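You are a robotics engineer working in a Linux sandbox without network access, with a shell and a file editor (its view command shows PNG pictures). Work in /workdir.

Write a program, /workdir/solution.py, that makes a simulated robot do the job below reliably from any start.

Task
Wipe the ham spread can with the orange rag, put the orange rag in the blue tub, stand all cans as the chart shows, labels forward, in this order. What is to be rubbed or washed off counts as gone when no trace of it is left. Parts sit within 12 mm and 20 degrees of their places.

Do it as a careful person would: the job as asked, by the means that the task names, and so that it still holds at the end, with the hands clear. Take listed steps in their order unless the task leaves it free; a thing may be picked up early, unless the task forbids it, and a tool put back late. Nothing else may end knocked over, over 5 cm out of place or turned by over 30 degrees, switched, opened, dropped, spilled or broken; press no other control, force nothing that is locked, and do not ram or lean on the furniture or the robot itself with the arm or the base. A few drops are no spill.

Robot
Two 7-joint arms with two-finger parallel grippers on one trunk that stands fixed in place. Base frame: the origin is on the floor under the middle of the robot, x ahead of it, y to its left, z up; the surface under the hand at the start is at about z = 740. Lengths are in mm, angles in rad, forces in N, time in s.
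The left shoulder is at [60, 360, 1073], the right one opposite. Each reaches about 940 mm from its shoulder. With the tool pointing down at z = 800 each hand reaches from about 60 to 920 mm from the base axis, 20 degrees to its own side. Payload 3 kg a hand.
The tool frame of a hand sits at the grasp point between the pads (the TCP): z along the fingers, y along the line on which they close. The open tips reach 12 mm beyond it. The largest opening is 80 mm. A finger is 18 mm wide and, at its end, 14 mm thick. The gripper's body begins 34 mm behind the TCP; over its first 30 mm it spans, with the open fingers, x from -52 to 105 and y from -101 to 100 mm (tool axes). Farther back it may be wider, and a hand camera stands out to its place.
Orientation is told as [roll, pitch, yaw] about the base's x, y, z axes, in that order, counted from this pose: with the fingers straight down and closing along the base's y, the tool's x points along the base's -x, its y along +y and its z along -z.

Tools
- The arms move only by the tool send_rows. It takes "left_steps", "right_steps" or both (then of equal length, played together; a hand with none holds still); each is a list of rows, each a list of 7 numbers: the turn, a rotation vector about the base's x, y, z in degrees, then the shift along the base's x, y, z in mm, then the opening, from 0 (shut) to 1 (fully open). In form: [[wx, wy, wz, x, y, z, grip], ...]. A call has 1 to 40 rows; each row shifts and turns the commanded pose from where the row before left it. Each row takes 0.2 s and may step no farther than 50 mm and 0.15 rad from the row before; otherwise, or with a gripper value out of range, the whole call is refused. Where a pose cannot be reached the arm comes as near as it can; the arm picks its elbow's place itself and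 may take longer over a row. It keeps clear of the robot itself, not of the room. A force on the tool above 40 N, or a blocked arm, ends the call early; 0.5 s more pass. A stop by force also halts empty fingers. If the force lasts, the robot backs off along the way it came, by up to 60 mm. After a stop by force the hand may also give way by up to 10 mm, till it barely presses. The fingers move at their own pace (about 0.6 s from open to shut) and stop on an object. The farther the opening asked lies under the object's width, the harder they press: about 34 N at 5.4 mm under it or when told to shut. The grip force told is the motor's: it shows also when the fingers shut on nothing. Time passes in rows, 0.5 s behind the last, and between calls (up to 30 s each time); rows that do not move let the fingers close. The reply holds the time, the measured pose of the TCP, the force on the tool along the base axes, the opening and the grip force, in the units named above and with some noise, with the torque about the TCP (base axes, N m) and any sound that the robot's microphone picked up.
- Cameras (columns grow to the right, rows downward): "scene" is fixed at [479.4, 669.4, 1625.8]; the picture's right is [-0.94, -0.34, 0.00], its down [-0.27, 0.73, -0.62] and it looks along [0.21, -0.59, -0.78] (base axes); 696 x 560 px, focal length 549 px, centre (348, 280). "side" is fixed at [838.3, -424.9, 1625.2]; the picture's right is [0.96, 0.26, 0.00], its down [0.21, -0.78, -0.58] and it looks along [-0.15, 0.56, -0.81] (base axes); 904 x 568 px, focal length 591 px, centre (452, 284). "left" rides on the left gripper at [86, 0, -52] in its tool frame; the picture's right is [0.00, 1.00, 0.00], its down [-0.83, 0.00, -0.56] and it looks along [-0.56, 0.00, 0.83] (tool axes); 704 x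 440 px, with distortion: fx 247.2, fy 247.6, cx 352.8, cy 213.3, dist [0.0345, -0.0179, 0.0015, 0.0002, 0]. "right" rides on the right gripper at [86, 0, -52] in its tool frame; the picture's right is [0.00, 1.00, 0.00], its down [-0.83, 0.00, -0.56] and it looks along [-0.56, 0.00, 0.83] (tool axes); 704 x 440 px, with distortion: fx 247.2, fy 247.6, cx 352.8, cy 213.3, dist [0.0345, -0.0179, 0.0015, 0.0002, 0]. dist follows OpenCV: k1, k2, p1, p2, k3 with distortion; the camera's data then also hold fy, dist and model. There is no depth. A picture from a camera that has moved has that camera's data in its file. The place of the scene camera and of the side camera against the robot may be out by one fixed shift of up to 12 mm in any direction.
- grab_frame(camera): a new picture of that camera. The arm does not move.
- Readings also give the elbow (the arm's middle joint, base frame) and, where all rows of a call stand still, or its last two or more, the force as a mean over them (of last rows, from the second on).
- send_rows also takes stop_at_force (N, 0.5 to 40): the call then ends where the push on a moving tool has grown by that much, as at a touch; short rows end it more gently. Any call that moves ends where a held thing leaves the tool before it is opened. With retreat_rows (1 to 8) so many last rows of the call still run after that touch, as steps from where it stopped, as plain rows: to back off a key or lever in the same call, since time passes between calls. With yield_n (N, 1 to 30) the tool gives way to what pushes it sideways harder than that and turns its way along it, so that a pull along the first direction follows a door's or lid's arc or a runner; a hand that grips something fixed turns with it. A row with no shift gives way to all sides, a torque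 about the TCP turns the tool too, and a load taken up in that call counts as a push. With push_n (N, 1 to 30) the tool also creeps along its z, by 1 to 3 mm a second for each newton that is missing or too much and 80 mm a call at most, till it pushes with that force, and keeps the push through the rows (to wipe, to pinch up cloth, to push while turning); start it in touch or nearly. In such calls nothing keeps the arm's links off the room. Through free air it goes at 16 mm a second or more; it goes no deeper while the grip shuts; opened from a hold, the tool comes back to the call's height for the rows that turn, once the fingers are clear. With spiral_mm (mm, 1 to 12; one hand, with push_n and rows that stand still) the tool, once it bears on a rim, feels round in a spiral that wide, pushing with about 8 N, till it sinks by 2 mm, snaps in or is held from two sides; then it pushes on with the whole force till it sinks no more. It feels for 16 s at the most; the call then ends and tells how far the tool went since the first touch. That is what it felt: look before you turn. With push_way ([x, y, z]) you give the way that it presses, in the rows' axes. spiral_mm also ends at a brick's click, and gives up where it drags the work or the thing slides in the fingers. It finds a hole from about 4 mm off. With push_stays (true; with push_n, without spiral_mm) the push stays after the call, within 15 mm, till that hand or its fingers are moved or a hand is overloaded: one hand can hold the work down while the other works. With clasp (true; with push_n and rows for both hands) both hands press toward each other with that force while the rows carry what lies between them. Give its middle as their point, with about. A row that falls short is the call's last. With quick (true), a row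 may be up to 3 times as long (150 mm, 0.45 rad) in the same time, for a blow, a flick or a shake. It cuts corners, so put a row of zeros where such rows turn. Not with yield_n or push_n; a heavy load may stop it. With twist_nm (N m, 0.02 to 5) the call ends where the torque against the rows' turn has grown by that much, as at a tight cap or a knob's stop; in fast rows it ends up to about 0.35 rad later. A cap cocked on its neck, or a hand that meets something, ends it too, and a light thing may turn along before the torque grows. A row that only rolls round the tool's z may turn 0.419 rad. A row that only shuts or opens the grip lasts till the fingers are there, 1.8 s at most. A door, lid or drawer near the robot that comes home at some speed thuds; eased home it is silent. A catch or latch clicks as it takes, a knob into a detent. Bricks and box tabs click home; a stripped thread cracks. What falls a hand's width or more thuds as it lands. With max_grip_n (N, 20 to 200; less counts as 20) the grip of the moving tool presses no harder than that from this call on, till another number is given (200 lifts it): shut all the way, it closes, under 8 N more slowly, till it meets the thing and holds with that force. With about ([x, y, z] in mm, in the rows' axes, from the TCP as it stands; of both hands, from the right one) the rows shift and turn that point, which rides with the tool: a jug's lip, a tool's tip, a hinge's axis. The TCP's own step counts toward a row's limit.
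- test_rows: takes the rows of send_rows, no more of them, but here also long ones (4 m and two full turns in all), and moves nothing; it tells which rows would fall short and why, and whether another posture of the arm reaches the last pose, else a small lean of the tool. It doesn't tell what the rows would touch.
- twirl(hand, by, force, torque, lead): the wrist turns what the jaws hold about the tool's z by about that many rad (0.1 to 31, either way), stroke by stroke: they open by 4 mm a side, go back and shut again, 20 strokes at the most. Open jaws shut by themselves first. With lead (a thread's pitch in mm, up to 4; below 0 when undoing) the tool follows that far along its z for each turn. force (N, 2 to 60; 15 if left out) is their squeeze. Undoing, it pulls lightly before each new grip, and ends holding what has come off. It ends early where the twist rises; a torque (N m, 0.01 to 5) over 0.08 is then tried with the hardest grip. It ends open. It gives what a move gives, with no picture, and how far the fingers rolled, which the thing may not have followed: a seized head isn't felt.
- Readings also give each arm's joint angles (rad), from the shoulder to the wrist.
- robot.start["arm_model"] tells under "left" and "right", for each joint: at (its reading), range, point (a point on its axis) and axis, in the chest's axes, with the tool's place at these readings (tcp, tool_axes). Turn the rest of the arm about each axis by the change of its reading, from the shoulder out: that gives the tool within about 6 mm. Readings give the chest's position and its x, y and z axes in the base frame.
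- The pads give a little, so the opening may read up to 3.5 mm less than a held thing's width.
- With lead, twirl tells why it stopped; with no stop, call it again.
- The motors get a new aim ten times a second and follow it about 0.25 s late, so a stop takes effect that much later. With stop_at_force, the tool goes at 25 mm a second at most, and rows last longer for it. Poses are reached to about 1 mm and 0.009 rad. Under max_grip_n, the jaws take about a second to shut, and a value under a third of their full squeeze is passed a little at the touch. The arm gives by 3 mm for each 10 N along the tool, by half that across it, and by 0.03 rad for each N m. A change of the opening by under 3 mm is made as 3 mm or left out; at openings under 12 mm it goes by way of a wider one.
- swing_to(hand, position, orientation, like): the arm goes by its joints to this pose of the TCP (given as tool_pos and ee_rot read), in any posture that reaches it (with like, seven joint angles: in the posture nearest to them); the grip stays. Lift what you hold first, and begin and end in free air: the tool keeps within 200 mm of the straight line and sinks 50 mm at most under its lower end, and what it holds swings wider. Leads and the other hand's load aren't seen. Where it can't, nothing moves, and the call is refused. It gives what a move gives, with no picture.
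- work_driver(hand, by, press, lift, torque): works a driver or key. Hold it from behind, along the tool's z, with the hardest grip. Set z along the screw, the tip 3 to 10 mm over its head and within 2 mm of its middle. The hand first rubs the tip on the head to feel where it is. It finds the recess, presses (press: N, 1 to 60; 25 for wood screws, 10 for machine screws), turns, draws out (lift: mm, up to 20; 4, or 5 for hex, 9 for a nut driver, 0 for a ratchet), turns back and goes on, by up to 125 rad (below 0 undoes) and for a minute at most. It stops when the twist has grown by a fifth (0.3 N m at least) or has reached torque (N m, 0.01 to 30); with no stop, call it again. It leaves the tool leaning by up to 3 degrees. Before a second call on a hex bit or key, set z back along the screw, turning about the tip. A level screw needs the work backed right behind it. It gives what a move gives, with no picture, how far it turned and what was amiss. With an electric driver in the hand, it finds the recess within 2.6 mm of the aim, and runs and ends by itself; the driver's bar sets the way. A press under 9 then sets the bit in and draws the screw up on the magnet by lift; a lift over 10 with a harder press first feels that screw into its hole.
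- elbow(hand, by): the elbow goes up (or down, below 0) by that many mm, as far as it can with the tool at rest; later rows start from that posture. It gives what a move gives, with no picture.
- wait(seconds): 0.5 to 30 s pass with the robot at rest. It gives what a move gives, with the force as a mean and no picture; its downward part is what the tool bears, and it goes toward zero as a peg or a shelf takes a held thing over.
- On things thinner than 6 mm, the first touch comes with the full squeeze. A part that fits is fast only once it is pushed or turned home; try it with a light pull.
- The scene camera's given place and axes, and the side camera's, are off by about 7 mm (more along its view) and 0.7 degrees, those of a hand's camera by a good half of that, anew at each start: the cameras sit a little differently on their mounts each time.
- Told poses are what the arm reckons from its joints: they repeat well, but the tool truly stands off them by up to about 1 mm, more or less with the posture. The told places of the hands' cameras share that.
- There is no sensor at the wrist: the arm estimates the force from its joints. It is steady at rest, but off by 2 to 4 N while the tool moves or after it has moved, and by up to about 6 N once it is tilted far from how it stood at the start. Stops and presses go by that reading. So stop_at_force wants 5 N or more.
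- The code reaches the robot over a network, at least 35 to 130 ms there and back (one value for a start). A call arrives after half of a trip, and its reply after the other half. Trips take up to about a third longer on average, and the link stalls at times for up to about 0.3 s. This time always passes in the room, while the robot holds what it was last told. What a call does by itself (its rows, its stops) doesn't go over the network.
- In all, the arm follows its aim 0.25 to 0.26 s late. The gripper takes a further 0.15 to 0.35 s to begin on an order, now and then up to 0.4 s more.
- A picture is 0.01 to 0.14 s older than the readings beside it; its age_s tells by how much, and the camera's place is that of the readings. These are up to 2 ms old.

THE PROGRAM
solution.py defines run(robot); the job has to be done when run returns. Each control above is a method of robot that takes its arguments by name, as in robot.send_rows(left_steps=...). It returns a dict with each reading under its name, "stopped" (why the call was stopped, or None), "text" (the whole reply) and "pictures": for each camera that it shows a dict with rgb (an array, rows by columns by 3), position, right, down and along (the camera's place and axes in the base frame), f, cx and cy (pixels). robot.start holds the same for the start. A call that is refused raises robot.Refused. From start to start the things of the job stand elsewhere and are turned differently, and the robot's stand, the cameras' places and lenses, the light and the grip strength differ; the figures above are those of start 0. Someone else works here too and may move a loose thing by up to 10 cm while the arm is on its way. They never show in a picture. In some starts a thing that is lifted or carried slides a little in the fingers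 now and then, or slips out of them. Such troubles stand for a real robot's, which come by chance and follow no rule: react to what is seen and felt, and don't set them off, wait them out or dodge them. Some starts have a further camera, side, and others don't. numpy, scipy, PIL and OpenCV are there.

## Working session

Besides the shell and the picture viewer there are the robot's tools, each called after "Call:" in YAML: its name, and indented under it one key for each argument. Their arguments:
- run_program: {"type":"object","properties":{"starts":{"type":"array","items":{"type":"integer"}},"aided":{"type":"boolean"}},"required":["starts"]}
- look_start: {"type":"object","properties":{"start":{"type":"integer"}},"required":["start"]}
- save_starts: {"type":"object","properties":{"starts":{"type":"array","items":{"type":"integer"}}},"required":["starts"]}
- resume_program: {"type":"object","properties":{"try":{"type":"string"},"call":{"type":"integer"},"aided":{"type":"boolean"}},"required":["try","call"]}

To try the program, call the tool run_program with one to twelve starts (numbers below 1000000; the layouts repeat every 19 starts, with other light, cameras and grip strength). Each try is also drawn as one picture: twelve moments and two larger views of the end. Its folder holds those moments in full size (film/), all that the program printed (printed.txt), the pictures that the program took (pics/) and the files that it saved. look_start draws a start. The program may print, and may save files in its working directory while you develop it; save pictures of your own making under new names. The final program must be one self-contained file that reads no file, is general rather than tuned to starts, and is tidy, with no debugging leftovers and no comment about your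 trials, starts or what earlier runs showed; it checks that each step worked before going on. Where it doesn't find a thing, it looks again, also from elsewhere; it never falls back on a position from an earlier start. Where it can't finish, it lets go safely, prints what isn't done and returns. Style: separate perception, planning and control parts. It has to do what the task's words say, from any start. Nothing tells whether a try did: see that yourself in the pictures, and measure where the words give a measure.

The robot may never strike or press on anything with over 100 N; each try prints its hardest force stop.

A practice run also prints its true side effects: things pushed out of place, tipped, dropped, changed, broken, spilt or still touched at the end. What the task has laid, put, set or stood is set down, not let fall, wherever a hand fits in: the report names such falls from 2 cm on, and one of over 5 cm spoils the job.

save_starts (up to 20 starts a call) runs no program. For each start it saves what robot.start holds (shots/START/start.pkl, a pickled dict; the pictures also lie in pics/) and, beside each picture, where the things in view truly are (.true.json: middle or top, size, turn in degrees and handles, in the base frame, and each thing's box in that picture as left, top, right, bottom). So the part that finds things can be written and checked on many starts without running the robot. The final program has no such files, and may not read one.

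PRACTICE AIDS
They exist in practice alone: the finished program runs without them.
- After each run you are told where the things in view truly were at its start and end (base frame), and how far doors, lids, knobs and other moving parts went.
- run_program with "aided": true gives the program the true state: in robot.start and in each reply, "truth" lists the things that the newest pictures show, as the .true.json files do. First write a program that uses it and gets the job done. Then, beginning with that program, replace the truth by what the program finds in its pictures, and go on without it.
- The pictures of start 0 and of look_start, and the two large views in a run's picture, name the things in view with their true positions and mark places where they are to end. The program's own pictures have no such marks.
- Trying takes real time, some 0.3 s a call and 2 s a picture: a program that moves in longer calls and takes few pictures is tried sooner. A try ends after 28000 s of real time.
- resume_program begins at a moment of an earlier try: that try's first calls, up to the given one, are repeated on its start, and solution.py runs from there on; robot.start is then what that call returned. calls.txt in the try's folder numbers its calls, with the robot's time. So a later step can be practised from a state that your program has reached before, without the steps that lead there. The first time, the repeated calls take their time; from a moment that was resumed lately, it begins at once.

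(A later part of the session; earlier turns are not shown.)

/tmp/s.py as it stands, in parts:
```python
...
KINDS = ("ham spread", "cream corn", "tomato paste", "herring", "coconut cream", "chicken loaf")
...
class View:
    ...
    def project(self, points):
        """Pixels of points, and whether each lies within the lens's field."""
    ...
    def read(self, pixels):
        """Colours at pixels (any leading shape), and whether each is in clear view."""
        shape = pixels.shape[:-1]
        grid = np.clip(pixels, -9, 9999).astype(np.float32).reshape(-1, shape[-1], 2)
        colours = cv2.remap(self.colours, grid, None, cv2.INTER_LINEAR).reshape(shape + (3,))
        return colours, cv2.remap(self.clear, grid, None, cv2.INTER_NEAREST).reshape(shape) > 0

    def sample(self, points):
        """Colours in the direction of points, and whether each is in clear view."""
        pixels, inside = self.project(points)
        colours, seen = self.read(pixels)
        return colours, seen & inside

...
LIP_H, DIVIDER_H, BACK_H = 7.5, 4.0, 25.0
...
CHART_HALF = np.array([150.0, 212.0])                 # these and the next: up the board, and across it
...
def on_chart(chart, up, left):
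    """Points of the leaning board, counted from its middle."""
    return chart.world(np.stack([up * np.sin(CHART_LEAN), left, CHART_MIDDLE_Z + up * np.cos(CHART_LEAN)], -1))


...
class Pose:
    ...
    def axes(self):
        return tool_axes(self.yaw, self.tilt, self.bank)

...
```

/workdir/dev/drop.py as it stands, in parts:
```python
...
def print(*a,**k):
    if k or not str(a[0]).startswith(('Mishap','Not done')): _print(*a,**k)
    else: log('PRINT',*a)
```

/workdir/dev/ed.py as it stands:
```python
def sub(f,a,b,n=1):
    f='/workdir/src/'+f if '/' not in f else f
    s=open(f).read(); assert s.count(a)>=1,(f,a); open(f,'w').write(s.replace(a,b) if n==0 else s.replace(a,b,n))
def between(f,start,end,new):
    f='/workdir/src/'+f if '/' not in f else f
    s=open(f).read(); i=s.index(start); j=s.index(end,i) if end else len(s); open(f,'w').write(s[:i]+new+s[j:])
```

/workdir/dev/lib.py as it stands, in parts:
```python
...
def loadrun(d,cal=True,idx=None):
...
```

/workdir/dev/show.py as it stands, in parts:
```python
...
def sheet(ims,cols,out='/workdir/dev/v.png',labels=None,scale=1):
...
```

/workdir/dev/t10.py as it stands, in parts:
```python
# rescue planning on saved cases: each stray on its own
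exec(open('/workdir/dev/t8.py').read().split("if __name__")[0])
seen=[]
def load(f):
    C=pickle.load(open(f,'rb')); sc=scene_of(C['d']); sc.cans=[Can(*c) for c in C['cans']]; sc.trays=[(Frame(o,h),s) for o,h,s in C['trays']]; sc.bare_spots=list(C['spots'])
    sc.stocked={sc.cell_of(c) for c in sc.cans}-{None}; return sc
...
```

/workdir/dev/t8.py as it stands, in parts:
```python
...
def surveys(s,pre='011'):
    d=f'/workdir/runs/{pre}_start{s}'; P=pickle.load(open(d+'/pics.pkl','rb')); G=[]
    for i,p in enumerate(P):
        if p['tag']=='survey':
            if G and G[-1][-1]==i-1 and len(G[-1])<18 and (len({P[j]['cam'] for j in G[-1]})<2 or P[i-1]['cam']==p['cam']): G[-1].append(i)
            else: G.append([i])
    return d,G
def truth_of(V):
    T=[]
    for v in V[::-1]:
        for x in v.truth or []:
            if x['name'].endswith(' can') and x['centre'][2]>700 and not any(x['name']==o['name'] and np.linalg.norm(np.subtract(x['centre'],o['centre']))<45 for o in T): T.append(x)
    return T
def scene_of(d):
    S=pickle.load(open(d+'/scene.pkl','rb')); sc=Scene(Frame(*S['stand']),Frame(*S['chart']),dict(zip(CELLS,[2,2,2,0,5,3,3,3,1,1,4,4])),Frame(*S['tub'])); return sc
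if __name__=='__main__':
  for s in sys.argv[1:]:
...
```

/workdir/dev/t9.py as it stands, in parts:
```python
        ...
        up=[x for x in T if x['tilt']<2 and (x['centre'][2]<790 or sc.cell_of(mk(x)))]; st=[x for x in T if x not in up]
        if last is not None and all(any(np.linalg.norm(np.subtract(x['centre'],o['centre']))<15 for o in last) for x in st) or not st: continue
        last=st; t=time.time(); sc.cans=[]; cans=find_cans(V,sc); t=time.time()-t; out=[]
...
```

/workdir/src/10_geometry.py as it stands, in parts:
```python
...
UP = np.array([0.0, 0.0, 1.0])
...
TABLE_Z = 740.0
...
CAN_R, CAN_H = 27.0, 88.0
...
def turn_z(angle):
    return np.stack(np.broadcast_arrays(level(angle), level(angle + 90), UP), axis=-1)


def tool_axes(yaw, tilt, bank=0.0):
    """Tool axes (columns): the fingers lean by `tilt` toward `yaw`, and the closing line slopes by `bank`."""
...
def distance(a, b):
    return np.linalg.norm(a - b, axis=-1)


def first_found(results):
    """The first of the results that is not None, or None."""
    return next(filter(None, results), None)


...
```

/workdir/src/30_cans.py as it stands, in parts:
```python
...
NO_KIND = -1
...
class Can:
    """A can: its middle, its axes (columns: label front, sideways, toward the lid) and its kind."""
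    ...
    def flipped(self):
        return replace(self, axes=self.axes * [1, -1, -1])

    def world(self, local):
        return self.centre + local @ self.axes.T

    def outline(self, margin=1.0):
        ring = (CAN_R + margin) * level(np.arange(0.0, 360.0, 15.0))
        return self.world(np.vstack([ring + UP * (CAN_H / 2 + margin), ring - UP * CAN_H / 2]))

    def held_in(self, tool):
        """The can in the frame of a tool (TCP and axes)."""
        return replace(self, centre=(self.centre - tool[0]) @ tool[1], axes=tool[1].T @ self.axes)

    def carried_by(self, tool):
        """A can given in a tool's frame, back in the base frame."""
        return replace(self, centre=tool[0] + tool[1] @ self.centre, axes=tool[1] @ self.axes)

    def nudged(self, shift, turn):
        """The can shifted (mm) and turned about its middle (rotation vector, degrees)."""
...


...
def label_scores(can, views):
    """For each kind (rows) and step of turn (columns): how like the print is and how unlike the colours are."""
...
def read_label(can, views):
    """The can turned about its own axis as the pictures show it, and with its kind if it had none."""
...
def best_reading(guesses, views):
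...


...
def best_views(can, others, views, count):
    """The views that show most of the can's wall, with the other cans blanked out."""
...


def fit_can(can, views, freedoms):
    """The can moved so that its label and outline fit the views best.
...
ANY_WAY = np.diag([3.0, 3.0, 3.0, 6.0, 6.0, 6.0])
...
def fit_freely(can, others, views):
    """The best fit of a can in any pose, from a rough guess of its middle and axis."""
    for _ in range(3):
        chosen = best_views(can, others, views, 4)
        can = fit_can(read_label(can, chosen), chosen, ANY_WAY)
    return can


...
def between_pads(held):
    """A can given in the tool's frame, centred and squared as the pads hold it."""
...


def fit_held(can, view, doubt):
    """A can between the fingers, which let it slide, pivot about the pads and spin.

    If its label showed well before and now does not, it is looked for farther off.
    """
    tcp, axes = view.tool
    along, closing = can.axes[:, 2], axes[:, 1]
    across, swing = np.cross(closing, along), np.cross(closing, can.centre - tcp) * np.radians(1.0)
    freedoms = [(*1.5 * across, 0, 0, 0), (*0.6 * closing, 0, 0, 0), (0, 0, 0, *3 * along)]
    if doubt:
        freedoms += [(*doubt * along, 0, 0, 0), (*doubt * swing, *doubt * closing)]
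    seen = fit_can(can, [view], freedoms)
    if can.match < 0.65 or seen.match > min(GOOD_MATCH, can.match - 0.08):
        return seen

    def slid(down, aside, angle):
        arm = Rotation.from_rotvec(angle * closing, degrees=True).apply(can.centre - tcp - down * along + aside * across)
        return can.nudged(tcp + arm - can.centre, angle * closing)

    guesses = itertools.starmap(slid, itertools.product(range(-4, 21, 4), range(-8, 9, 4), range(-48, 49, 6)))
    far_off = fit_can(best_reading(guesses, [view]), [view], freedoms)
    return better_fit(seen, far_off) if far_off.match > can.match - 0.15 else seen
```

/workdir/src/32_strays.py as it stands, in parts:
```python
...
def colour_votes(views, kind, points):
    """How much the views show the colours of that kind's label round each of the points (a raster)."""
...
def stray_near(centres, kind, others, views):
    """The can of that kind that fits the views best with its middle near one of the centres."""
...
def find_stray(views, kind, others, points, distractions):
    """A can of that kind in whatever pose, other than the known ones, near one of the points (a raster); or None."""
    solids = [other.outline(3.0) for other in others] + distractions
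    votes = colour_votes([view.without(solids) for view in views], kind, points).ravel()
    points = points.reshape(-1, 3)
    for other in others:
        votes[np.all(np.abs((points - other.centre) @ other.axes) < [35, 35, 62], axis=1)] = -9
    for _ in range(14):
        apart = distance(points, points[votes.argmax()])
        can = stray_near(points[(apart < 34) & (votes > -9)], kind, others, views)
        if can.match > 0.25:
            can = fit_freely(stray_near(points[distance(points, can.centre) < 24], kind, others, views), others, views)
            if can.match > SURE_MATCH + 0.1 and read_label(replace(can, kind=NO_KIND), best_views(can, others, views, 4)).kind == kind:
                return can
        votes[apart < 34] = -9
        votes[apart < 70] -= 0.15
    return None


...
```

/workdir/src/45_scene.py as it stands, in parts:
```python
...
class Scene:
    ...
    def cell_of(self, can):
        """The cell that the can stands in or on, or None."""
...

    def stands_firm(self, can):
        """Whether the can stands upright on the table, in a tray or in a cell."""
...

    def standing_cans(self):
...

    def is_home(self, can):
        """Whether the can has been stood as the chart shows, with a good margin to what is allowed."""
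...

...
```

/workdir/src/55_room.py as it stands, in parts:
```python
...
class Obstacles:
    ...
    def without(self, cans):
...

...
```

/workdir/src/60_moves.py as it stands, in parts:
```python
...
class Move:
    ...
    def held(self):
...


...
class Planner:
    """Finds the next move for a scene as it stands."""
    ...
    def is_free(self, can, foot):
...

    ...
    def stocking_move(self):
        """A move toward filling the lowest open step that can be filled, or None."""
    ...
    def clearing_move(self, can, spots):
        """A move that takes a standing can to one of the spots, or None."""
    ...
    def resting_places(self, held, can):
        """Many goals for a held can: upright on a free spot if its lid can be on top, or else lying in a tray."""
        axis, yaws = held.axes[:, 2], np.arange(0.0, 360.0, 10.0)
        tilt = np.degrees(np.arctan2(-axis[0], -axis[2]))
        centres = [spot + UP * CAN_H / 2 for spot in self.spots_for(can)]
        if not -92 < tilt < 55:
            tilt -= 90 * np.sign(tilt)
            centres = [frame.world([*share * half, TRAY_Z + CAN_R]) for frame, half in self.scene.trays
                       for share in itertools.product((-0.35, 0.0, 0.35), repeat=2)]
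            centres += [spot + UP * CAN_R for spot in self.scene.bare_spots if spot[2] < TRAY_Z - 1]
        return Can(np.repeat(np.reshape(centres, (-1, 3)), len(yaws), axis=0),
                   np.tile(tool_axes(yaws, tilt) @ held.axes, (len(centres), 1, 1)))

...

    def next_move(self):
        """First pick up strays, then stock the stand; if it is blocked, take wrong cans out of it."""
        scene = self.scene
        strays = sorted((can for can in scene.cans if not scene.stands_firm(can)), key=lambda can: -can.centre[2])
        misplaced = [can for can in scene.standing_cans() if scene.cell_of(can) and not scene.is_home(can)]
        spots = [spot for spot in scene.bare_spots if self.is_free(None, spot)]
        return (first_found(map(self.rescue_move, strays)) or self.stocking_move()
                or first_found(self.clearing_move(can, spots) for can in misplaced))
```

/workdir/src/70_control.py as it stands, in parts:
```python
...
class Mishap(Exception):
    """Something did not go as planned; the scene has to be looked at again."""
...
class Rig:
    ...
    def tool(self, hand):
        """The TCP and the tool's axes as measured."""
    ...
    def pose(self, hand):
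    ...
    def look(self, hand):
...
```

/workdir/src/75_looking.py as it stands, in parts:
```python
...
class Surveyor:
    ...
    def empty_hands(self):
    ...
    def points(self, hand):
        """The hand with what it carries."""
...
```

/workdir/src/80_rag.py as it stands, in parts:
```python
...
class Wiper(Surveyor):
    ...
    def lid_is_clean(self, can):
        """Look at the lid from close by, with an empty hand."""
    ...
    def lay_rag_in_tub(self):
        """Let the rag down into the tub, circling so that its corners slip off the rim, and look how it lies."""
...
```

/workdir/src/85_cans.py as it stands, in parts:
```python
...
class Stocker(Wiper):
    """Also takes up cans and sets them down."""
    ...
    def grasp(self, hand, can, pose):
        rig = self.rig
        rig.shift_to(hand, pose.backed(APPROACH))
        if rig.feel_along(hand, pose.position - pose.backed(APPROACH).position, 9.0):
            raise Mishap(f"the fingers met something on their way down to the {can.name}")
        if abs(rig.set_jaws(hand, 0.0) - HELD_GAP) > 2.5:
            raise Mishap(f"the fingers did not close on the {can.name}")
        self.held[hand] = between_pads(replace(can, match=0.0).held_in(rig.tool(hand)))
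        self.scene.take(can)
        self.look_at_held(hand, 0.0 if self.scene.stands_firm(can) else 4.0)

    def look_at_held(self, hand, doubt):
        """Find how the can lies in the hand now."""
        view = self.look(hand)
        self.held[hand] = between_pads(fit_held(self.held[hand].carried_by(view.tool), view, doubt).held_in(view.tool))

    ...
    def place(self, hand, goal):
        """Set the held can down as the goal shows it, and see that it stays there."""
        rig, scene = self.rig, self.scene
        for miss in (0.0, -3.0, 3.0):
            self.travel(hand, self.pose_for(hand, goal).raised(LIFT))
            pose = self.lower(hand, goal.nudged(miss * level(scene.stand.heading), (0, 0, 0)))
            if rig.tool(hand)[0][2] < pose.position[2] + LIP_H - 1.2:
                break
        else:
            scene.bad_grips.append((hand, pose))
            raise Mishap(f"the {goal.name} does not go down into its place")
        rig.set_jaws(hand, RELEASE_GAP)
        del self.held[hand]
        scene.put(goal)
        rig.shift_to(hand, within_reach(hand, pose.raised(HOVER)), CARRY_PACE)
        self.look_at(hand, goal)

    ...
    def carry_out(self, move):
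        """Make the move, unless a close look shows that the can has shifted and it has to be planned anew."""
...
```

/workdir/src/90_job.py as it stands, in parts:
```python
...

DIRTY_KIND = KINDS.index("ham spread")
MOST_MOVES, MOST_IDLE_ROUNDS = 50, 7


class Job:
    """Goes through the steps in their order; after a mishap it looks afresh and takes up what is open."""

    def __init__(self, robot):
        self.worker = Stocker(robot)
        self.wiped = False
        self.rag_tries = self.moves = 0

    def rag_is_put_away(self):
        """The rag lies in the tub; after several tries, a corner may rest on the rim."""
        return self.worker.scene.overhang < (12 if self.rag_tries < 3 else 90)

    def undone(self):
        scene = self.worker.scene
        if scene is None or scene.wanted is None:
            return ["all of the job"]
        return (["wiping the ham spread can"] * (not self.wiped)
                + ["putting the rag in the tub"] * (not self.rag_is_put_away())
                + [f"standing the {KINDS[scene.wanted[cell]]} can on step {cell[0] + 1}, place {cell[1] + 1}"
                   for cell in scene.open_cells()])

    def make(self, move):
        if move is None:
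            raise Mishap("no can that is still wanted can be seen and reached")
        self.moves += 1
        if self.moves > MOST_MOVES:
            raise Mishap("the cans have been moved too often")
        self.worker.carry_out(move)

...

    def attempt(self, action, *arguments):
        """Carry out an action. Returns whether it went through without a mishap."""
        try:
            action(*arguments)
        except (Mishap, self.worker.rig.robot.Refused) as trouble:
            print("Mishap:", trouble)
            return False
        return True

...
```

View /workdir/runs/013_start167/film.png

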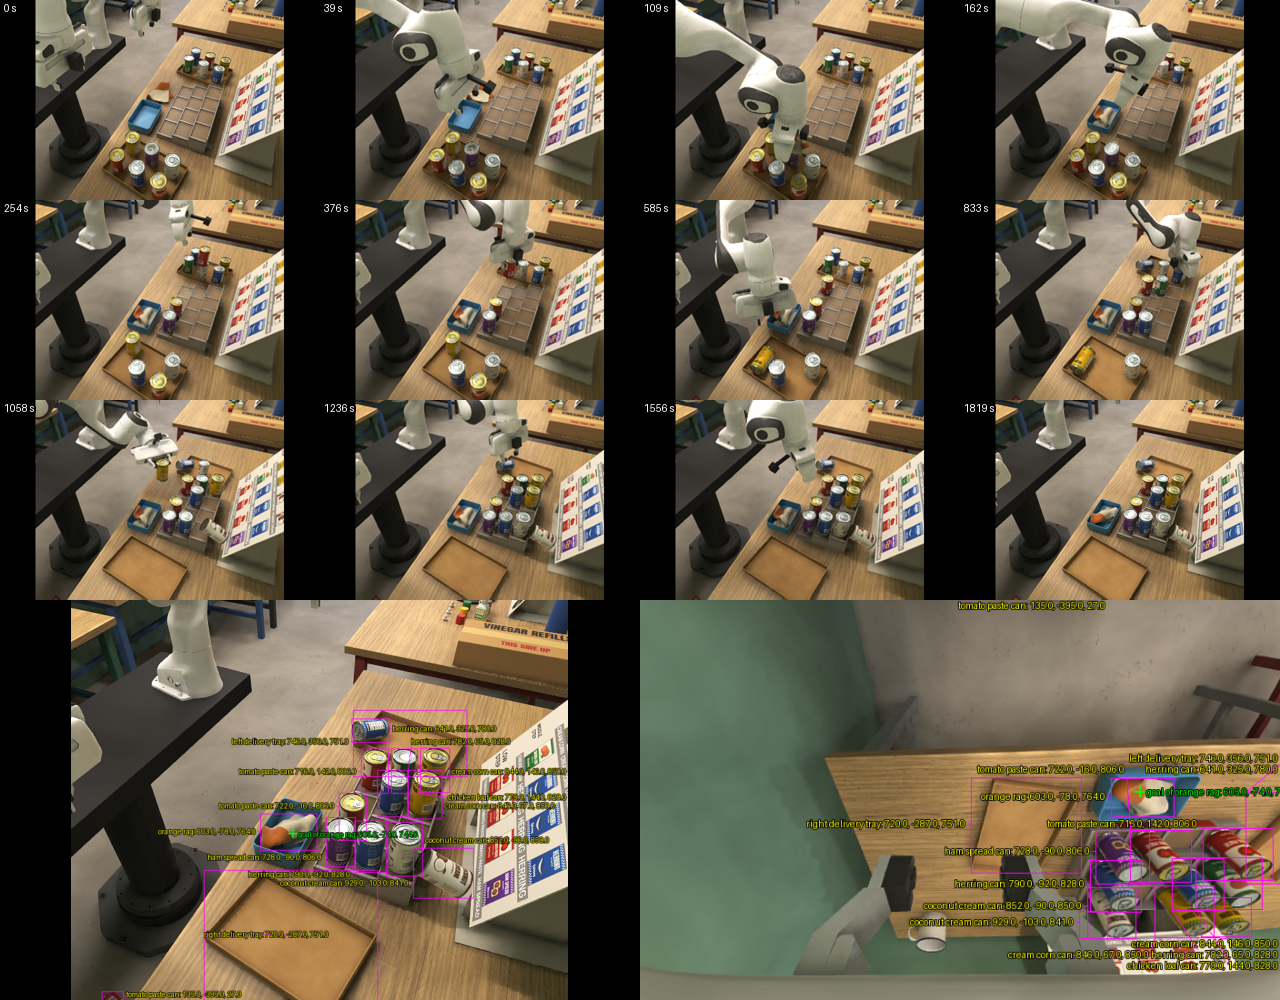

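```bash
cd /workdir && cat dev/t8.py | head -20; cat > dev/t11.py <<'E'
exec(open('/workdir/dev/t8.py').read().split("if __name__")[0])
d,G=surveys('167','013'); sc=scene_of(d); print([(g[0],len(g)) for g in G])
g=G[int(sys.argv[1])]; V,_=loadrun(d,idx=g); T=truth_of(V)
mk=lambda x:Can(np.array(x['centre']),turn_z(x['yaw']-90),KINDS.index(x['name'][:-4]))
up=[mk(x) for x in T if x['tilt']<2]; st=[x for x in T if x['tilt']>=2 and x['centre'][2]>700]
space = sc.stand.world(np.mgrid[-300:176:7.5, -620:621:7.5, CAN_R:205:7.5].T.reshape(-1, 64, 3) + UP * TABLE_Z)
board = on_chart(sc.chart, *np.mgrid[-1:1:7j, -1:1:7j].reshape(2, -1) * CHART_HALF[:, None])
ims=[]
for x in st:
    c=mk(x); P=space.reshape(-1,3)
    votes=colour_votes([v.without([o.outline(3.) for o in up]+[board]) for v in V],c.kind,space).ravel()
    near=distance(P,c.centre)<25
    print(x['name'],c.centre,'vote',votes[near].max().round(2),'max',votes.max().round(2),P[votes.argmax()],'above',(votes>votes[near].max()).sum())
    can=stray_near(P[distance(P,c.centre)<34],c.kind,up,V); print(' rough',can.centre,can.axes[:,2],round(can.match,2))
    can=fit_freely(can,up,V); print(' fine',can.centre,can.axes[:,2],round(can.match,2))
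    s,o=label_scores(can,best_views(can,up,V,4)); print(' scores',s.max(1),'off',o[np.arange(6),s.argmax(1)])
    for v in sorted(V,key=lambda v:-v.sample(c.centre[None,None])[1].mean()/distance(v.position,c.centre))[:5]:
        p=v.project(c.centre)[0]; ims.append(cv2.getRectSubPix(v.rgb,(180,180),tuple(map(float,p))))
sheet(ims,5,scale=1.3)
E
OMP_NUM_THREADS=1 python3 dev/t11.py 3
```

```text
exec(open('/workdir/dev/lib.py').read())
import os
DEBUG=bool(os.environ.get('D'))
def surveys(s,pre='011'):
    d=f'/workdir/runs/{pre}_start{s}'; P=pickle.load(open(d+'/pics.pkl','rb')); G=[]
    for i,p in enumerate(P):
        if p['tag']=='survey':
            if G and G[-1][-1]==i-1 and len(G[-1])<18 and (len({P[j]['cam'] for j in G[-1]})<2 or P[i-1]['cam']==p['cam']): G[-1].append(i)
            else: G.append([i])
    return d,G
def truth_of(V):
    T=[]
    for v in V[::-1]:
        for x in v.truth or []:
            if x['name'].endswith(' can') and x['centre'][2]>700 and not any(x['name']==o['name'] and np.linalg.norm(np.subtract(x['centre'],o['centre']))<45 for o in T): T.append(x)
    return T
def scene_of(d):
    S=pickle.load(open(d+'/scene.pkl','rb')); sc=Scene(Frame(*S['stand']),Frame(*S['chart']),dict(zip(CELLS,[2,2,2,0,5,3,3,3,1,1,4,4])),Frame(*S['tub'])); return sc
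if __name__=='__main__':
  for s in sys.argv[1:]:
[(0, 14), (34, 18), (79, 18), (110, 18), (141, 18), (182, 18), (200, 18), (219, 18), (238, 18), (256, 18), (279, 18)]
herring can [642. 325. 780.] vote 1.37 max 1.37 [635.98 336.98 789.5 ] above 0
 rough [644.12 322.32 782.  ] [ 0.49  0.8  -0.34] 0.38
 fine [642.36 325.13 779.03] [ 0.55  0.8  -0.22] 0.53
 scores [0.42 0.01 0.2  0.5  0.16 0.3 ] off [0.21 0.74 0.85 0.   0.32 0.4 ]
cream corn can [ 638. -300.  771.] vote 1.74 max 1.74 [ 633.65 -301.22  789.5 ] above 0
 rough [ 641.14 -300.89  774.5 ] [ 0.06 -1.   -0.08] 0.24
 fine [ 637.8  -300.98  770.69] [-0.01 -1.    0.  ] 0.69
 scores [0.11 0.67 0.08 0.06 0.17 0.1 ] off [0.47 0.   0.27 0.64 0.26 0.24]
```

View /workdir/dev/v.png

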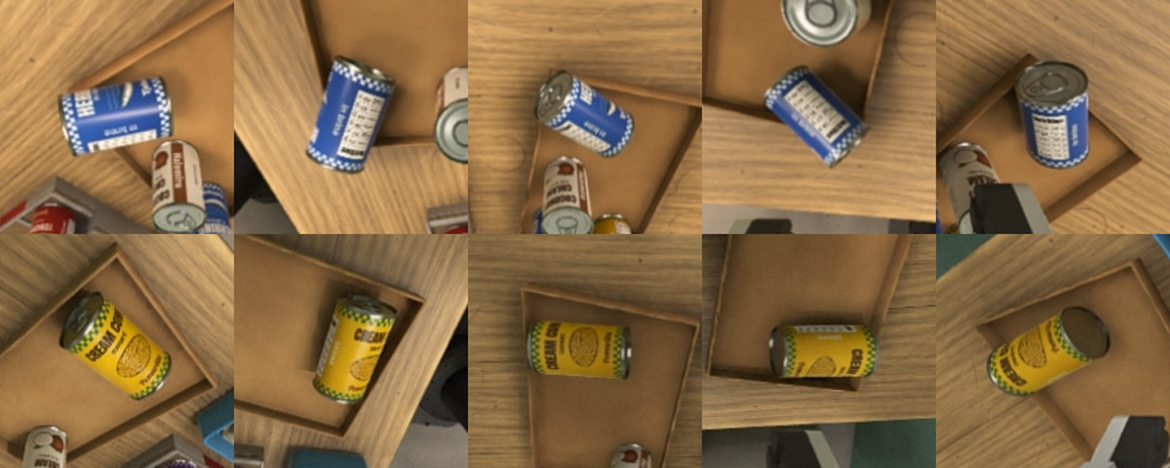

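```bash
cd /workdir && cat > /tmp/e1.py <<'E'
import sys; sys.path.insert(0,'/workdir/dev')
from ed import *
sub('30_cans.py','''    """The best fit of a can in any pose, from a rough guess of its middle and axis."""
    for _ in range(3):
        chosen = best_views(can, others, views, 4)
        can = fit_can(read_label(can, chosen), chosen, ANY_WAY)''','''    """The best fit of a can in any pose, from a rough guess of its middle and of the line of its axis."""
    for _ in range(3):
        chosen = best_views(can, others, views, 4)
        can = fit_can(best_reading([can, can.flipped()], chosen), chosen, ANY_WAY)''')
sub('32_strays.py','''    for _ in range(14):
        apart = distance(points, points[votes.argmax()])
        can = stray_near(points[(apart < 34) & (votes > -9)], kind, others, views)
        if can.match > 0.25:''','''    for count in range(14):
        apart = distance(points, points[votes.argmax()])
        can = stray_near(points[(apart < 34) & (votes > -9)], kind, others, views)
        if can.match > 0.22 or count < 3:''')
E
python3 /tmp/e1.py
sed -i 's/if last is not None and all(/if not os.environ.get("ALL") and last is not None and all(/' dev/t9.py
(OMP_NUM_THREADS=1 ALL=1 python3 dev/t9.py 013:167 > /tmp/t9a.txt 2>&1 &)
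cat > dev/t12.py <<'E'
exec(open('/workdir/dev/t8.py').read().split("if __name__")[0])
V,_=loadrun('/workdir/runs/013_start167',idx=[63,64,65,66,72])
x=[x for x in V[0].truth if 'tomato' in x['name'] and distance(np.array(x['centre']),V[0].tool[0])<50][0]
c=Can(np.array(x['centre']),turn_z(x['yaw']-90),2); c=fit_held(c,V[0],0); held=between_pads(c.held_in(V[0].tool)); print(held.centre,held.match)
for v in V[1:]:
    t=time.time(); s=fit_held(held.carried_by(v.tool),v,3.); x=min(v.truth,key=lambda x:distance(np.array(x.get('centre',[0,0,0])),s.centre))
    h=s.held_in(v.tool); print(h.centre,h.axes[:,2],round(s.match,2),s.centre-x['centre'],round(s.lean),x['tilt'],round(time.time()-t,1))
    s=fit_freely(Can(np.array(x['centre']),s.axes,2),[],[v]); h=s.held_in(v.tool); print('  free',h.centre,h.axes[:,2],round(s.match,2))
E
OMP_NUM_THREADS=1 python3 dev/t12.py
```

```text
[-0.2  0.  29.5] 0.9372560381889343
[-2.16 -0.21 28.08] [ 0.03 -0.   -1.  ] 0.06 [ 1.94  5.46 16.92] 2 10 3.5
  free [-2.32 -6.38 45.02] [ 0.02  0.18 -0.98] 0.93
[-2.24  0.08 29.04] [ 0.04 -0.   -1.  ] 0.01 [-6.45  1.19 15.5 ] 0 11 3.4
  free [-2.4  -6.63 44.93] [ 0.03  0.19 -0.98] 0.94
[-2.96 -0.39 28.02] [ 0.07 -0.   -1.  ] 0.05 [-5.05  2.34 16.52] 2 10 3.1
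  free [-2.57 -6.4  45.21] [ 0.03  0.18 -0.98] 0.94
[-1.75 -0.36 27.04] [ 0.02 -0.   -1.  ] 0.05 [-4.63  2.49 18.21] 5 10 3.3
  free [-2.19 -6.1  45.59] [ 0.01  0.17 -0.99] 0.94
```

```bash
cd /workdir && cat > dev/t13.py <<'E'
exec(open('/workdir/dev/t8.py').read().split("if __name__")[0])
old=fit_held
def new(can,view,doubt,mode):
    tcp, axes = view.tool
    along, closing = can.axes[:, 2], axes[:, 1]; across=np.cross(closing, along)
    if mode==0:
        centres=can.centre+np.mgrid[-25:26:5,-5:6:5,-25:26:5].reshape(3,-1).T@axes.T
        return fit_freely(stray_near(centres,can.kind,[],[view]),[],[view])
    def slid(down, aside, angle, tip):
        turn=angle*closing+tip*across
        arm = Rotation.from_rotvec(turn, degrees=True).apply(can.centre - tcp - down * along + aside * across)
        return can.nudged(tcp + arm - can.centre, turn)
    guesses = itertools.starmap(slid, itertools.product(range(-4, 29, 4), range(-8, 9, 4), range(-48, 49, 6),(-8,0,8) if mode==2 else (0,)))
    return fit_freely(best_reading(guesses,[view]),[],[view])
rng=np.random.default_rng(0)
for s in sys.argv[1:]:
    d='/workdir/runs/013_start'+s; P=pickle.load(open(d+'/pics.pkl','rb')); idx=[i for i,p in enumerate(P) if p['tag']=='look_at_held' and P[i-1]['tag']=='look_at_held'][::5][:8]
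    if s=='167': idx=[64,66]+idx[:4]
    V,_=loadrun(d,idx=idx)
    for i,v in zip(idx,V):
        x=min((x for x in v.truth if x['name'].endswith(' can')),key=lambda x:distance(np.array(x['centre']),v.tool[0]))
        true=fit_freely(Can(np.array(x['centre']),turn_z(x['yaw']-90),KINDS.index(x['name'][:-4])),[],[v])
        if true.match<0.65: print(i,'label unseen'); continue
        h=between_pads(true.held_in(v.tool)); a=rng.uniform(-25,25); dz=rng.uniform(3,14)
        R=Rotation.from_rotvec([0,a,0],degrees=True); h2=replace(h,centre=R.apply(h.centre+dz*h.axes[:,2]),axes=R.as_matrix()@h.axes); prior=h2.carried_by(v.tool)
        out=[]
        for f in (lambda:old(prior,v,3.),*[lambda m=m:new(prior,v,3.,m) for m in (0,1)]):
            t=time.time(); c=f(); out.append(f"e{distance(c.foot,true.foot):5.1f} m{c.match:.2f} {time.time()-t:.0f}s")
        print(s,i,x['name'][:5],f"slant {np.degrees(np.arcsin(h.axes[0,2])):.0f} m{true.match:.2f} a{a:.0f} dz{dz:.0f}",*out,sep=' | ',flush=True)
E
OMP_NUM_THREADS=1 python3 dev/t13.py 167 160 166; cat /tmp/t9a.txt
```

```text
167 | 64 | tomat | slant 2 m0.93 a7 dz6 | e 15.4 m0.55 3s | e 20.0 m0.69 1s | e 14.3 m0.61 4s
167 | 66 | tomat | slant 2 m0.94 a-23 dz3 | e 39.4 m0.01 2s | e 11.3 m0.85 1s | e  0.3 m0.94 3s
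167 | 24 | tomat | slant 0 m0.92 a16 dz13 | e  3.5 m0.89 3s | e  8.7 m0.82 2s | e  3.6 m0.89 5s
167 | 55 | tomat | slant 1 m0.93 a5 dz11 | e  0.2 m0.93 3s | e  0.2 m0.93 2s | e  0.1 m0.93 4s
167 | 66 | tomat | slant 2 m0.94 a2 dz13 | e 20.8 m0.05 3s | e  9.4 m0.87 2s | e  0.4 m0.94 4s
167 | 71 | tomat | slant -1 m0.94 a16 dz3 | e 12.8 m0.59 4s | e 10.2 m0.85 2s | e 10.4 m0.85 5s
160 | 24 | tomat | slant 0 m0.91 a18 dz3 | e  0.1 m0.91 4s | e  8.2 m0.81 2s | e  0.5 m0.91 5s
160 | 55 | tomat | slant 0 m0.94 a11 dz5 | e  0.6 m0.93 0s | e  8.5 m0.82 2s | e  0.1 m0.94 5s
160 | 91 | herri | slant -0 m0.85 a18 dz9 | e  0.2 m0.85 4s | e  8.9 m0.70 2s | e  0.1 m0.85 5s
160 | 123 | herri | slant -11 m0.87 a-10 dz8 | e  0.3 m0.87 3s | e  6.4 m0.73 1s | e  1.0 m0.88 4s
158 label unseen
187 label unseen
166 | 24 | tomat | slant 0 m0.91 a-24 dz4 | e  0.3 m0.91 3s | e  9.0 m0.80 1s | e  0.1 m0.92 3s
55 label unseen
166 | 89 | cream | slant 0 m0.72 a9 dz10 | e 11.2 m0.60 4s | e 13.9 m0.57 2s | e  9.4 m0.61 5s
166 | 100 | tomat | slant 0 m0.81 a6 dz7 | e  1.0 m0.79 3s | e 14.8 m0.59 2s | e  0.2 m0.81 5s
166 | 173 | chick | slant -12 m0.90 a25 dz14 | e  2.4 m0.88 4s | e  2.5 m0.87 2s | e  2.4 m0.88 5s
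166 | 184 | herri | slant 0 m0.86 a9 dz10 | e  1.2 m0.79 0s | e  4.4 m0.82 1s | e 11.0 m0.65 4s
198 label unseen
209 label unseen
013:167 1 85s 12 tomato /2 e1.0 L0/0 m0.90|MISSED coconut [741.0, 313.0, 788.0] 0
013:167 2 67s 11 cream c/1 e1.2 L90/90 m0.68
```

```bash
cd /workdir && cat > /tmp/e2.py <<'E'
import sys; sys.path.insert(0,'/workdir/dev')
from ed import *
between('30_cans.py','def fit_held(can, view, doubt):',None,'''def play_in_fingers(can, tool):
    """Freedoms (1 mm or degree) of a held can: two shifts aside, spin, slide, pivot about the pads and tip."""
    tcp, axes = tool
    along, closing = can.axes[:, 2], axes[:, 1]
    across, still = np.cross(closing, along), np.zeros(3)
    pivot, tip = (np.append(np.cross(axis, can.centre - tcp) * np.radians(1.0), axis) for axis in (closing, across))
    return np.array([(*across, *still), (*closing, *still), (*still, *along), (*along, *still), pivot, tip])


def fit_held(held, view, doubt):
    """How a can lies in the hand (in the tool's frame), if it may have slid or pivoted by about `doubt`.

    If its label showed well before and now fits worse, it is looked for farther off.
    """
    def fitted(guess, sizes):
        freedoms = [size * way for size, way in zip(sizes, play_in_fingers(guess, view.tool)) if size]
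        return fit_can(guess, [view], freedoms)

    def slid(down, aside, angle):
        turn = Rotation.from_rotvec([0, angle, 0], degrees=True).as_matrix()
        centre = held.centre - down * held.axes[:, 2] + aside * np.cross([0, 1, 0], held.axes[:, 2])
        return Can(turn @ centre, turn @ held.axes, held.kind).carried_by(view.tool)

    near = fitted(held.carried_by(view.tool), (1.5, 0.6, 3, doubt, doubt, 0))
    if held.match > 0.65 and near.match < held.match - 0.06:
        guesses = itertools.product(range(-4, 29, 4), range(-8, 9, 4), range(-48, 49, 6))
        far = best_reading([near, *itertools.starmap(slid, guesses)], [view])
        for _ in range(4):
            far = fitted(far, (2, 1, 4, 3, 8, 5))
        if far.match > max(near.match + 0.03, held.match - 0.15):
            return far.held_in(view.tool)
    return between_pads(near.held_in(view.tool))
''')
sub('85_cans.py','''        view = self.look(hand)
        self.held[hand] = between_pads(fit_held(self.held[hand].carried_by(view.tool), view, doubt).held_in(view.tool))''','''        self.held[hand] = fit_held(self.held[hand], self.look(hand), doubt)''')
E
python3 /tmp/e2.py
cat > dev/t13.py <<'E'
exec(open('/workdir/dev/t8.py').read().split("if __name__")[0])
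rng=np.random.default_rng(0)
for s in sys.argv[1:]:
    d='/workdir/runs/013_start'+s; P=pickle.load(open(d+'/pics.pkl','rb')); idx=[i for i,p in enumerate(P) if p['tag']=='look_at_held' and P[i-1]['tag']=='look_at_held'][::5][:8]
    if s=='167': idx=[64,66]+idx[:4]
    V,_=loadrun(d,idx=idx)
    for i,v in zip(idx,V):
        x=min((x for x in v.truth if x['name'].endswith(' can')),key=lambda x:distance(np.array(x['centre']),v.tool[0]))
        true=fit_freely(Can(np.array(x['centre']),turn_z(x['yaw']-90),KINDS.index(x['name'][:-4])),[],[v])
        if true.match<0.65: continue
        h=between_pads(true.held_in(v.tool)); out=[]
        for k in range(3):
            a=rng.uniform(-25,25)*k/2; dz=rng.uniform(3,14)*(k+1)/3
            R=Rotation.from_rotvec([0,a,0],degrees=True); h2=replace(h,centre=R.apply(h.centre+dz*h.axes[:,2]),axes=R.as_matrix()@h.axes)
            t=time.time(); c=fit_held(h2,v,3.).carried_by(v.tool); out.append(f"a{a:3.0f} d{dz:2.0f} e{distance(c.foot,true.foot):4.1f} m{c.match:.2f} {time.time()-t:.0f}s")
        print(s,i,x['name'][:5],f"m{true.match:.2f}",*out,sep=' | ',flush=True)
E
OMP_NUM_THREADS=1 python3 dev/t13.py 167 160 166; cat /tmp/t9a.txt
```

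```text
167 | 64 | tomat | m0.93 | a  0 d 2 e 1.5 m0.93 5s | a-11 d 2 e20.9 m0.43 4s | a 16 d13 e 1.5 m0.93 6s
167 | 66 | tomat | m0.94 | a  0 d 4 e 5.5 m0.89 5s | a  1 d 9 e 0.2 m0.94 5s | a 16 d 3 e 6.1 m0.90 6s
167 | 24 | tomat | m0.92 | a  0 d 1 e 0.4 m0.91 0s | a  6 d 3 e 0.3 m0.91 0s | a 18 d 9 e 0.2 m0.92 6s
167 | 55 | tomat | m0.93 | a -0 d 3 e 0.2 m0.93 0s | a-12 d 3 e 0.1 m0.93 0s | a  9 d10 e 0.1 m0.93 5s
167 | 66 | tomat | m0.94 | a  0 d 2 e 0.2 m0.94 5s | a 12 d 9 e 4.7 m0.92 5s | a  9 d10 e11.4 m0.85 5s
167 | 71 | tomat | m0.94 | a  0 d 2 e 0.4 m0.93 5s | a -9 d 7 e 5.7 m0.89 5s | a  1 d 6 e 5.3 m0.90 5s
160 | 24 | tomat | m0.91 | a -0 d 4 e 0.3 m0.90 0s | a 11 d 5 e 2.7 m0.89 0s | a  4 d 7 e 0.3 m0.91 0s
160 | 55 | tomat | m0.94 | a  0 d 2 e 0.3 m0.94 0s | a -3 d 9 e 0.3 m0.94 0s | a-14 d10 e 0.0 m0.94 4s
160 | 91 | herri | m0.85 | a -0 d 4 e 0.4 m0.84 0s | a  7 d 4 e 0.3 m0.85 0s | a 19 d 4 e 0.1 m0.85 5s
160 | 123 | herri | m0.87 | a -0 d 2 e 0.8 m0.88 0s | a -1 d 8 e 0.1 m0.87 5s | a-13 d 4 e 0.0 m0.87 5s
166 | 24 | tomat | m0.91 | a -0 d 2 e 0.4 m0.91 0s | a-10 d 6 e 0.3 m0.92 0s | a-10 d10 e 0.3 m0.87 0s
166 | 89 | cream | m0.72 | a -0 d 4 e 0.5 m0.71 0s | a -3 d 3 e 0.6 m0.71 0s | a  6 d13 e 0.1 m0.72 5s
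166 | 100 | tomat | m0.81 | a -0 d 5 e 1.1 m0.81 0s | a -0 d 5 e 1.1 m0.81 0s | a  6 d14 e 6.9 m0.71 5s
166 | 173 | chick | m0.90 | a  0 d 3 e 1.0 m0.91 0s | a  6 d 6 e 2.5 m0.87 5s | a  1 d12 e 1.3 m0.91 5s
166 | 184 | herri | m0.86 | a -0 d 4 e 0.7 m0.84 0s | a  5 d 9 e 0.8 m0.80 0s | a-19 d11 e 0.1 m0.86 4s
013:167 1 85s 12 tomato /2 e1.0 L0/0 m0.90|MISSED coconut [741.0, 313.0, 788.0] 0
013:167 2 67s 11 cream c/1 e1.2 L90/90 m0.68
013:167 3 80s 11 herring/3 e0.9 L77/77 m0.82|cream c/1 e1.0 L90/90 m0.69
```

```bash
cd /workdir && cat > /tmp/e3.py <<'E'
import sys; sys.path.insert(0,'/workdir/dev')
from ed import *
sub('60_moves.py','np.tile(tool_axes(yaws, tilt) @ held.axes, (len(centres), 1, 1)))','np.tile(tool_axes(yaws, tilt) @ between_pads(held).axes, (len(centres), 1, 1)))')
sub('85_cans.py','''            if rig.tool(hand)[0][2] < pose.position[2] + LIP_H - 1.2:
                break
        else:
            scene.bad_grips.append((hand, pose))
            raise Mishap''','''            too_high = rig.tool(hand)[0][2] - pose.position[2]
            if not LIP_H - 1.2 < too_high < 2 * LIP_H:              # else it rests on a lip: try again beside it
                break
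        if too_high > LIP_H - 1.2:
            scene.cans.append(replace(goal, kind=NO_KIND))          # something unseen is in the way
            raise Mishap''')
between('90_job.py','DIRTY_KIND =','    def undone(self):','''DIRTY_KIND = KINDS.index("ham spread")
MOST_TRIES, MOST_MOVES, MOST_IDLE_ROUNDS = 5, 50, 8


class Job:
    """Goes through the steps in their order; after a mishap it looks afresh and takes up what is open."""

    def __init__(self, robot):
        self.worker = Stocker(robot)
        self.wiped = False
        self.wipe_tries = self.rag_tries = self.moves = 0

    def rag_is_put_away(self):
        """The rag lies in the tub; after several tries, a corner may rest on the rim."""
        return self.worker.scene.overhang < (12 if self.rag_tries < 3 else 90)

''')
between('90_job.py','    def make(self, move):','    def attempt(self','''    def make_moves(self, choose):
        """Make the moves that `choose` gets from a planner, until it gets none."""
        worker = self.worker
        while self.moves < MOST_MOVES and (move := choose(Planner(worker.scene, worker.empty_hands()))):
            self.moves += 1
            worker.carry_out(move)

    def dirty_can(self):
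        can = first_found(can for can in self.worker.scene.standing_cans() if can.kind == DIRTY_KIND)
        if can is None:
            raise Mishap("the ham spread can is not to be seen")
        return can

    def wipe(self):
        self.wipe_tries += 1
        self.worker.wipe(self.dirty_can())
        self.wiped, self.rag_tries = True, 0

    def put_rag_away(self):
        """Lay the rag in the tub; with the hand free again, look at the wiped lid from close by."""
        self.rag_tries += 1
        self.worker.lay_rag_in_tub()
        if self.rag_is_put_away():
            self.wiped = self.worker.lid_is_clean(self.dirty_can())

    def work(self):
        """Take the open steps in their order. One that has failed again and again is passed over."""
        moves_before = self.moves
        self.make_moves(Planner.next_rescue)
        if self.moves > moves_before and not self.rag_is_put_away():
            return                    # the fallen can may have hidden the rag or the tub
        while True:
            if not self.wiped and self.wipe_tries < MOST_TRIES:
                self.wipe()
            elif not self.rag_is_put_away() and self.rag_tries < MOST_TRIES:
                self.put_rag_away()
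            else:
                break
        self.make_moves(Planner.next_move)

''')
between('60_moves.py','    def next_move(self):',None,'''    def next_rescue(self):
        """A move toward standing up a stray can, the uppermost first; or None."""
        strays = [can for can in self.scene.cans if can.kind != NO_KIND and not self.scene.stands_firm(can)]
        return first_found(map(self.rescue_move, sorted(strays, key=lambda can: -can.centre[2])))

    def next_move(self):
        """First pick up strays, then stock the stand; if it is blocked, take wrong cans out of it."""
        scene = self.scene
        misplaced = [can for can in scene.standing_cans() if scene.cell_of(can) and not scene.is_home(can)]
        spots = [spot for spot in scene.bare_spots if self.is_free(None, spot)]
        return (self.next_rescue() or self.stocking_move()
                or first_found(self.clearing_move(can, spots) for can in misplaced))
''')
E
python3 /tmp/e3.py; cat /tmp/t9a.txt; OMP_NUM_THREADS=1 timeout 560 python3 dev/t9.py 013:165 013:164
```

```text
013:167 1 85s 12 tomato /2 e1.0 L0/0 m0.90|MISSED coconut [741.0, 313.0, 788.0] 0
013:167 2 67s 11 cream c/1 e1.2 L90/90 m0.68
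013:167 3 80s 11 herring/3 e0.9 L77/77 m0.82|cream c/1 e1.0 L90/90 m0.69
013:165 2 17s 12 chicken/5 e1.1 L81/80 m0.86
013:165 5 24s 12 chicken/5 e1.0 L81/81 m0.75|cream c/1 e0.7 L84/85 m0.83
013:164 1 20s 12 tomato /2 e0.9 L0/0 m0.90
013:164 2 18s 12 tomato /2 e2.1 L93/90 m0.84
013:164 4 19s 12 tomato /2 e0.7 L122/122 m0.86
```

```bash
cd /workdir && cat /tmp/t9a.txt | tail -n +4; OMP_NUM_THREADS=1 timeout 570 python3 dev/t10.py 01 | grep -E "STUCK|R[lr] " | cut -c1-200
```

```text
013:167 4 135s 11 herring/3 e1.0 L77/77 m0.83|MISSED coconut [901.0, -102.0, 854.0] 117|cream c/1 e1.1 L90/90 m0.68|FALSE -1 [ 855.71 -102.43  850.  ] L0 m0.00
011_133_5 [872. -29. 767.] st [  67. -190.] axis [0.99 0.16 0.01] tub 277 0s STUCK
011_147_3 [864.  32. 766.] st [ 46. 190.] axis [ 0.98 -0.19  0.  ] tub 272 1s STUCK
011_153_3 [681. -28. 767.] st [-134. -144.] axis [0.08 1.   0.01] tub 32 1s STUCK
012_161_1 [605.  16. 766.] st [-179.   21.] axis [-0.98  0.22 -0.01] tub 33 2s Rl t0>0 b0 L90|Ml t-45>45 b-1 L0
012_162_4 [888. 251. 766.] st [117. 205.] axis [ 0.71 -0.7  -0.  ] tub 243 1s STUCK
013_165_2 [806. 251. 774.] st [ 44. 189.] axis [0.98 0.08 0.16] tub 194 0s STUCK
```

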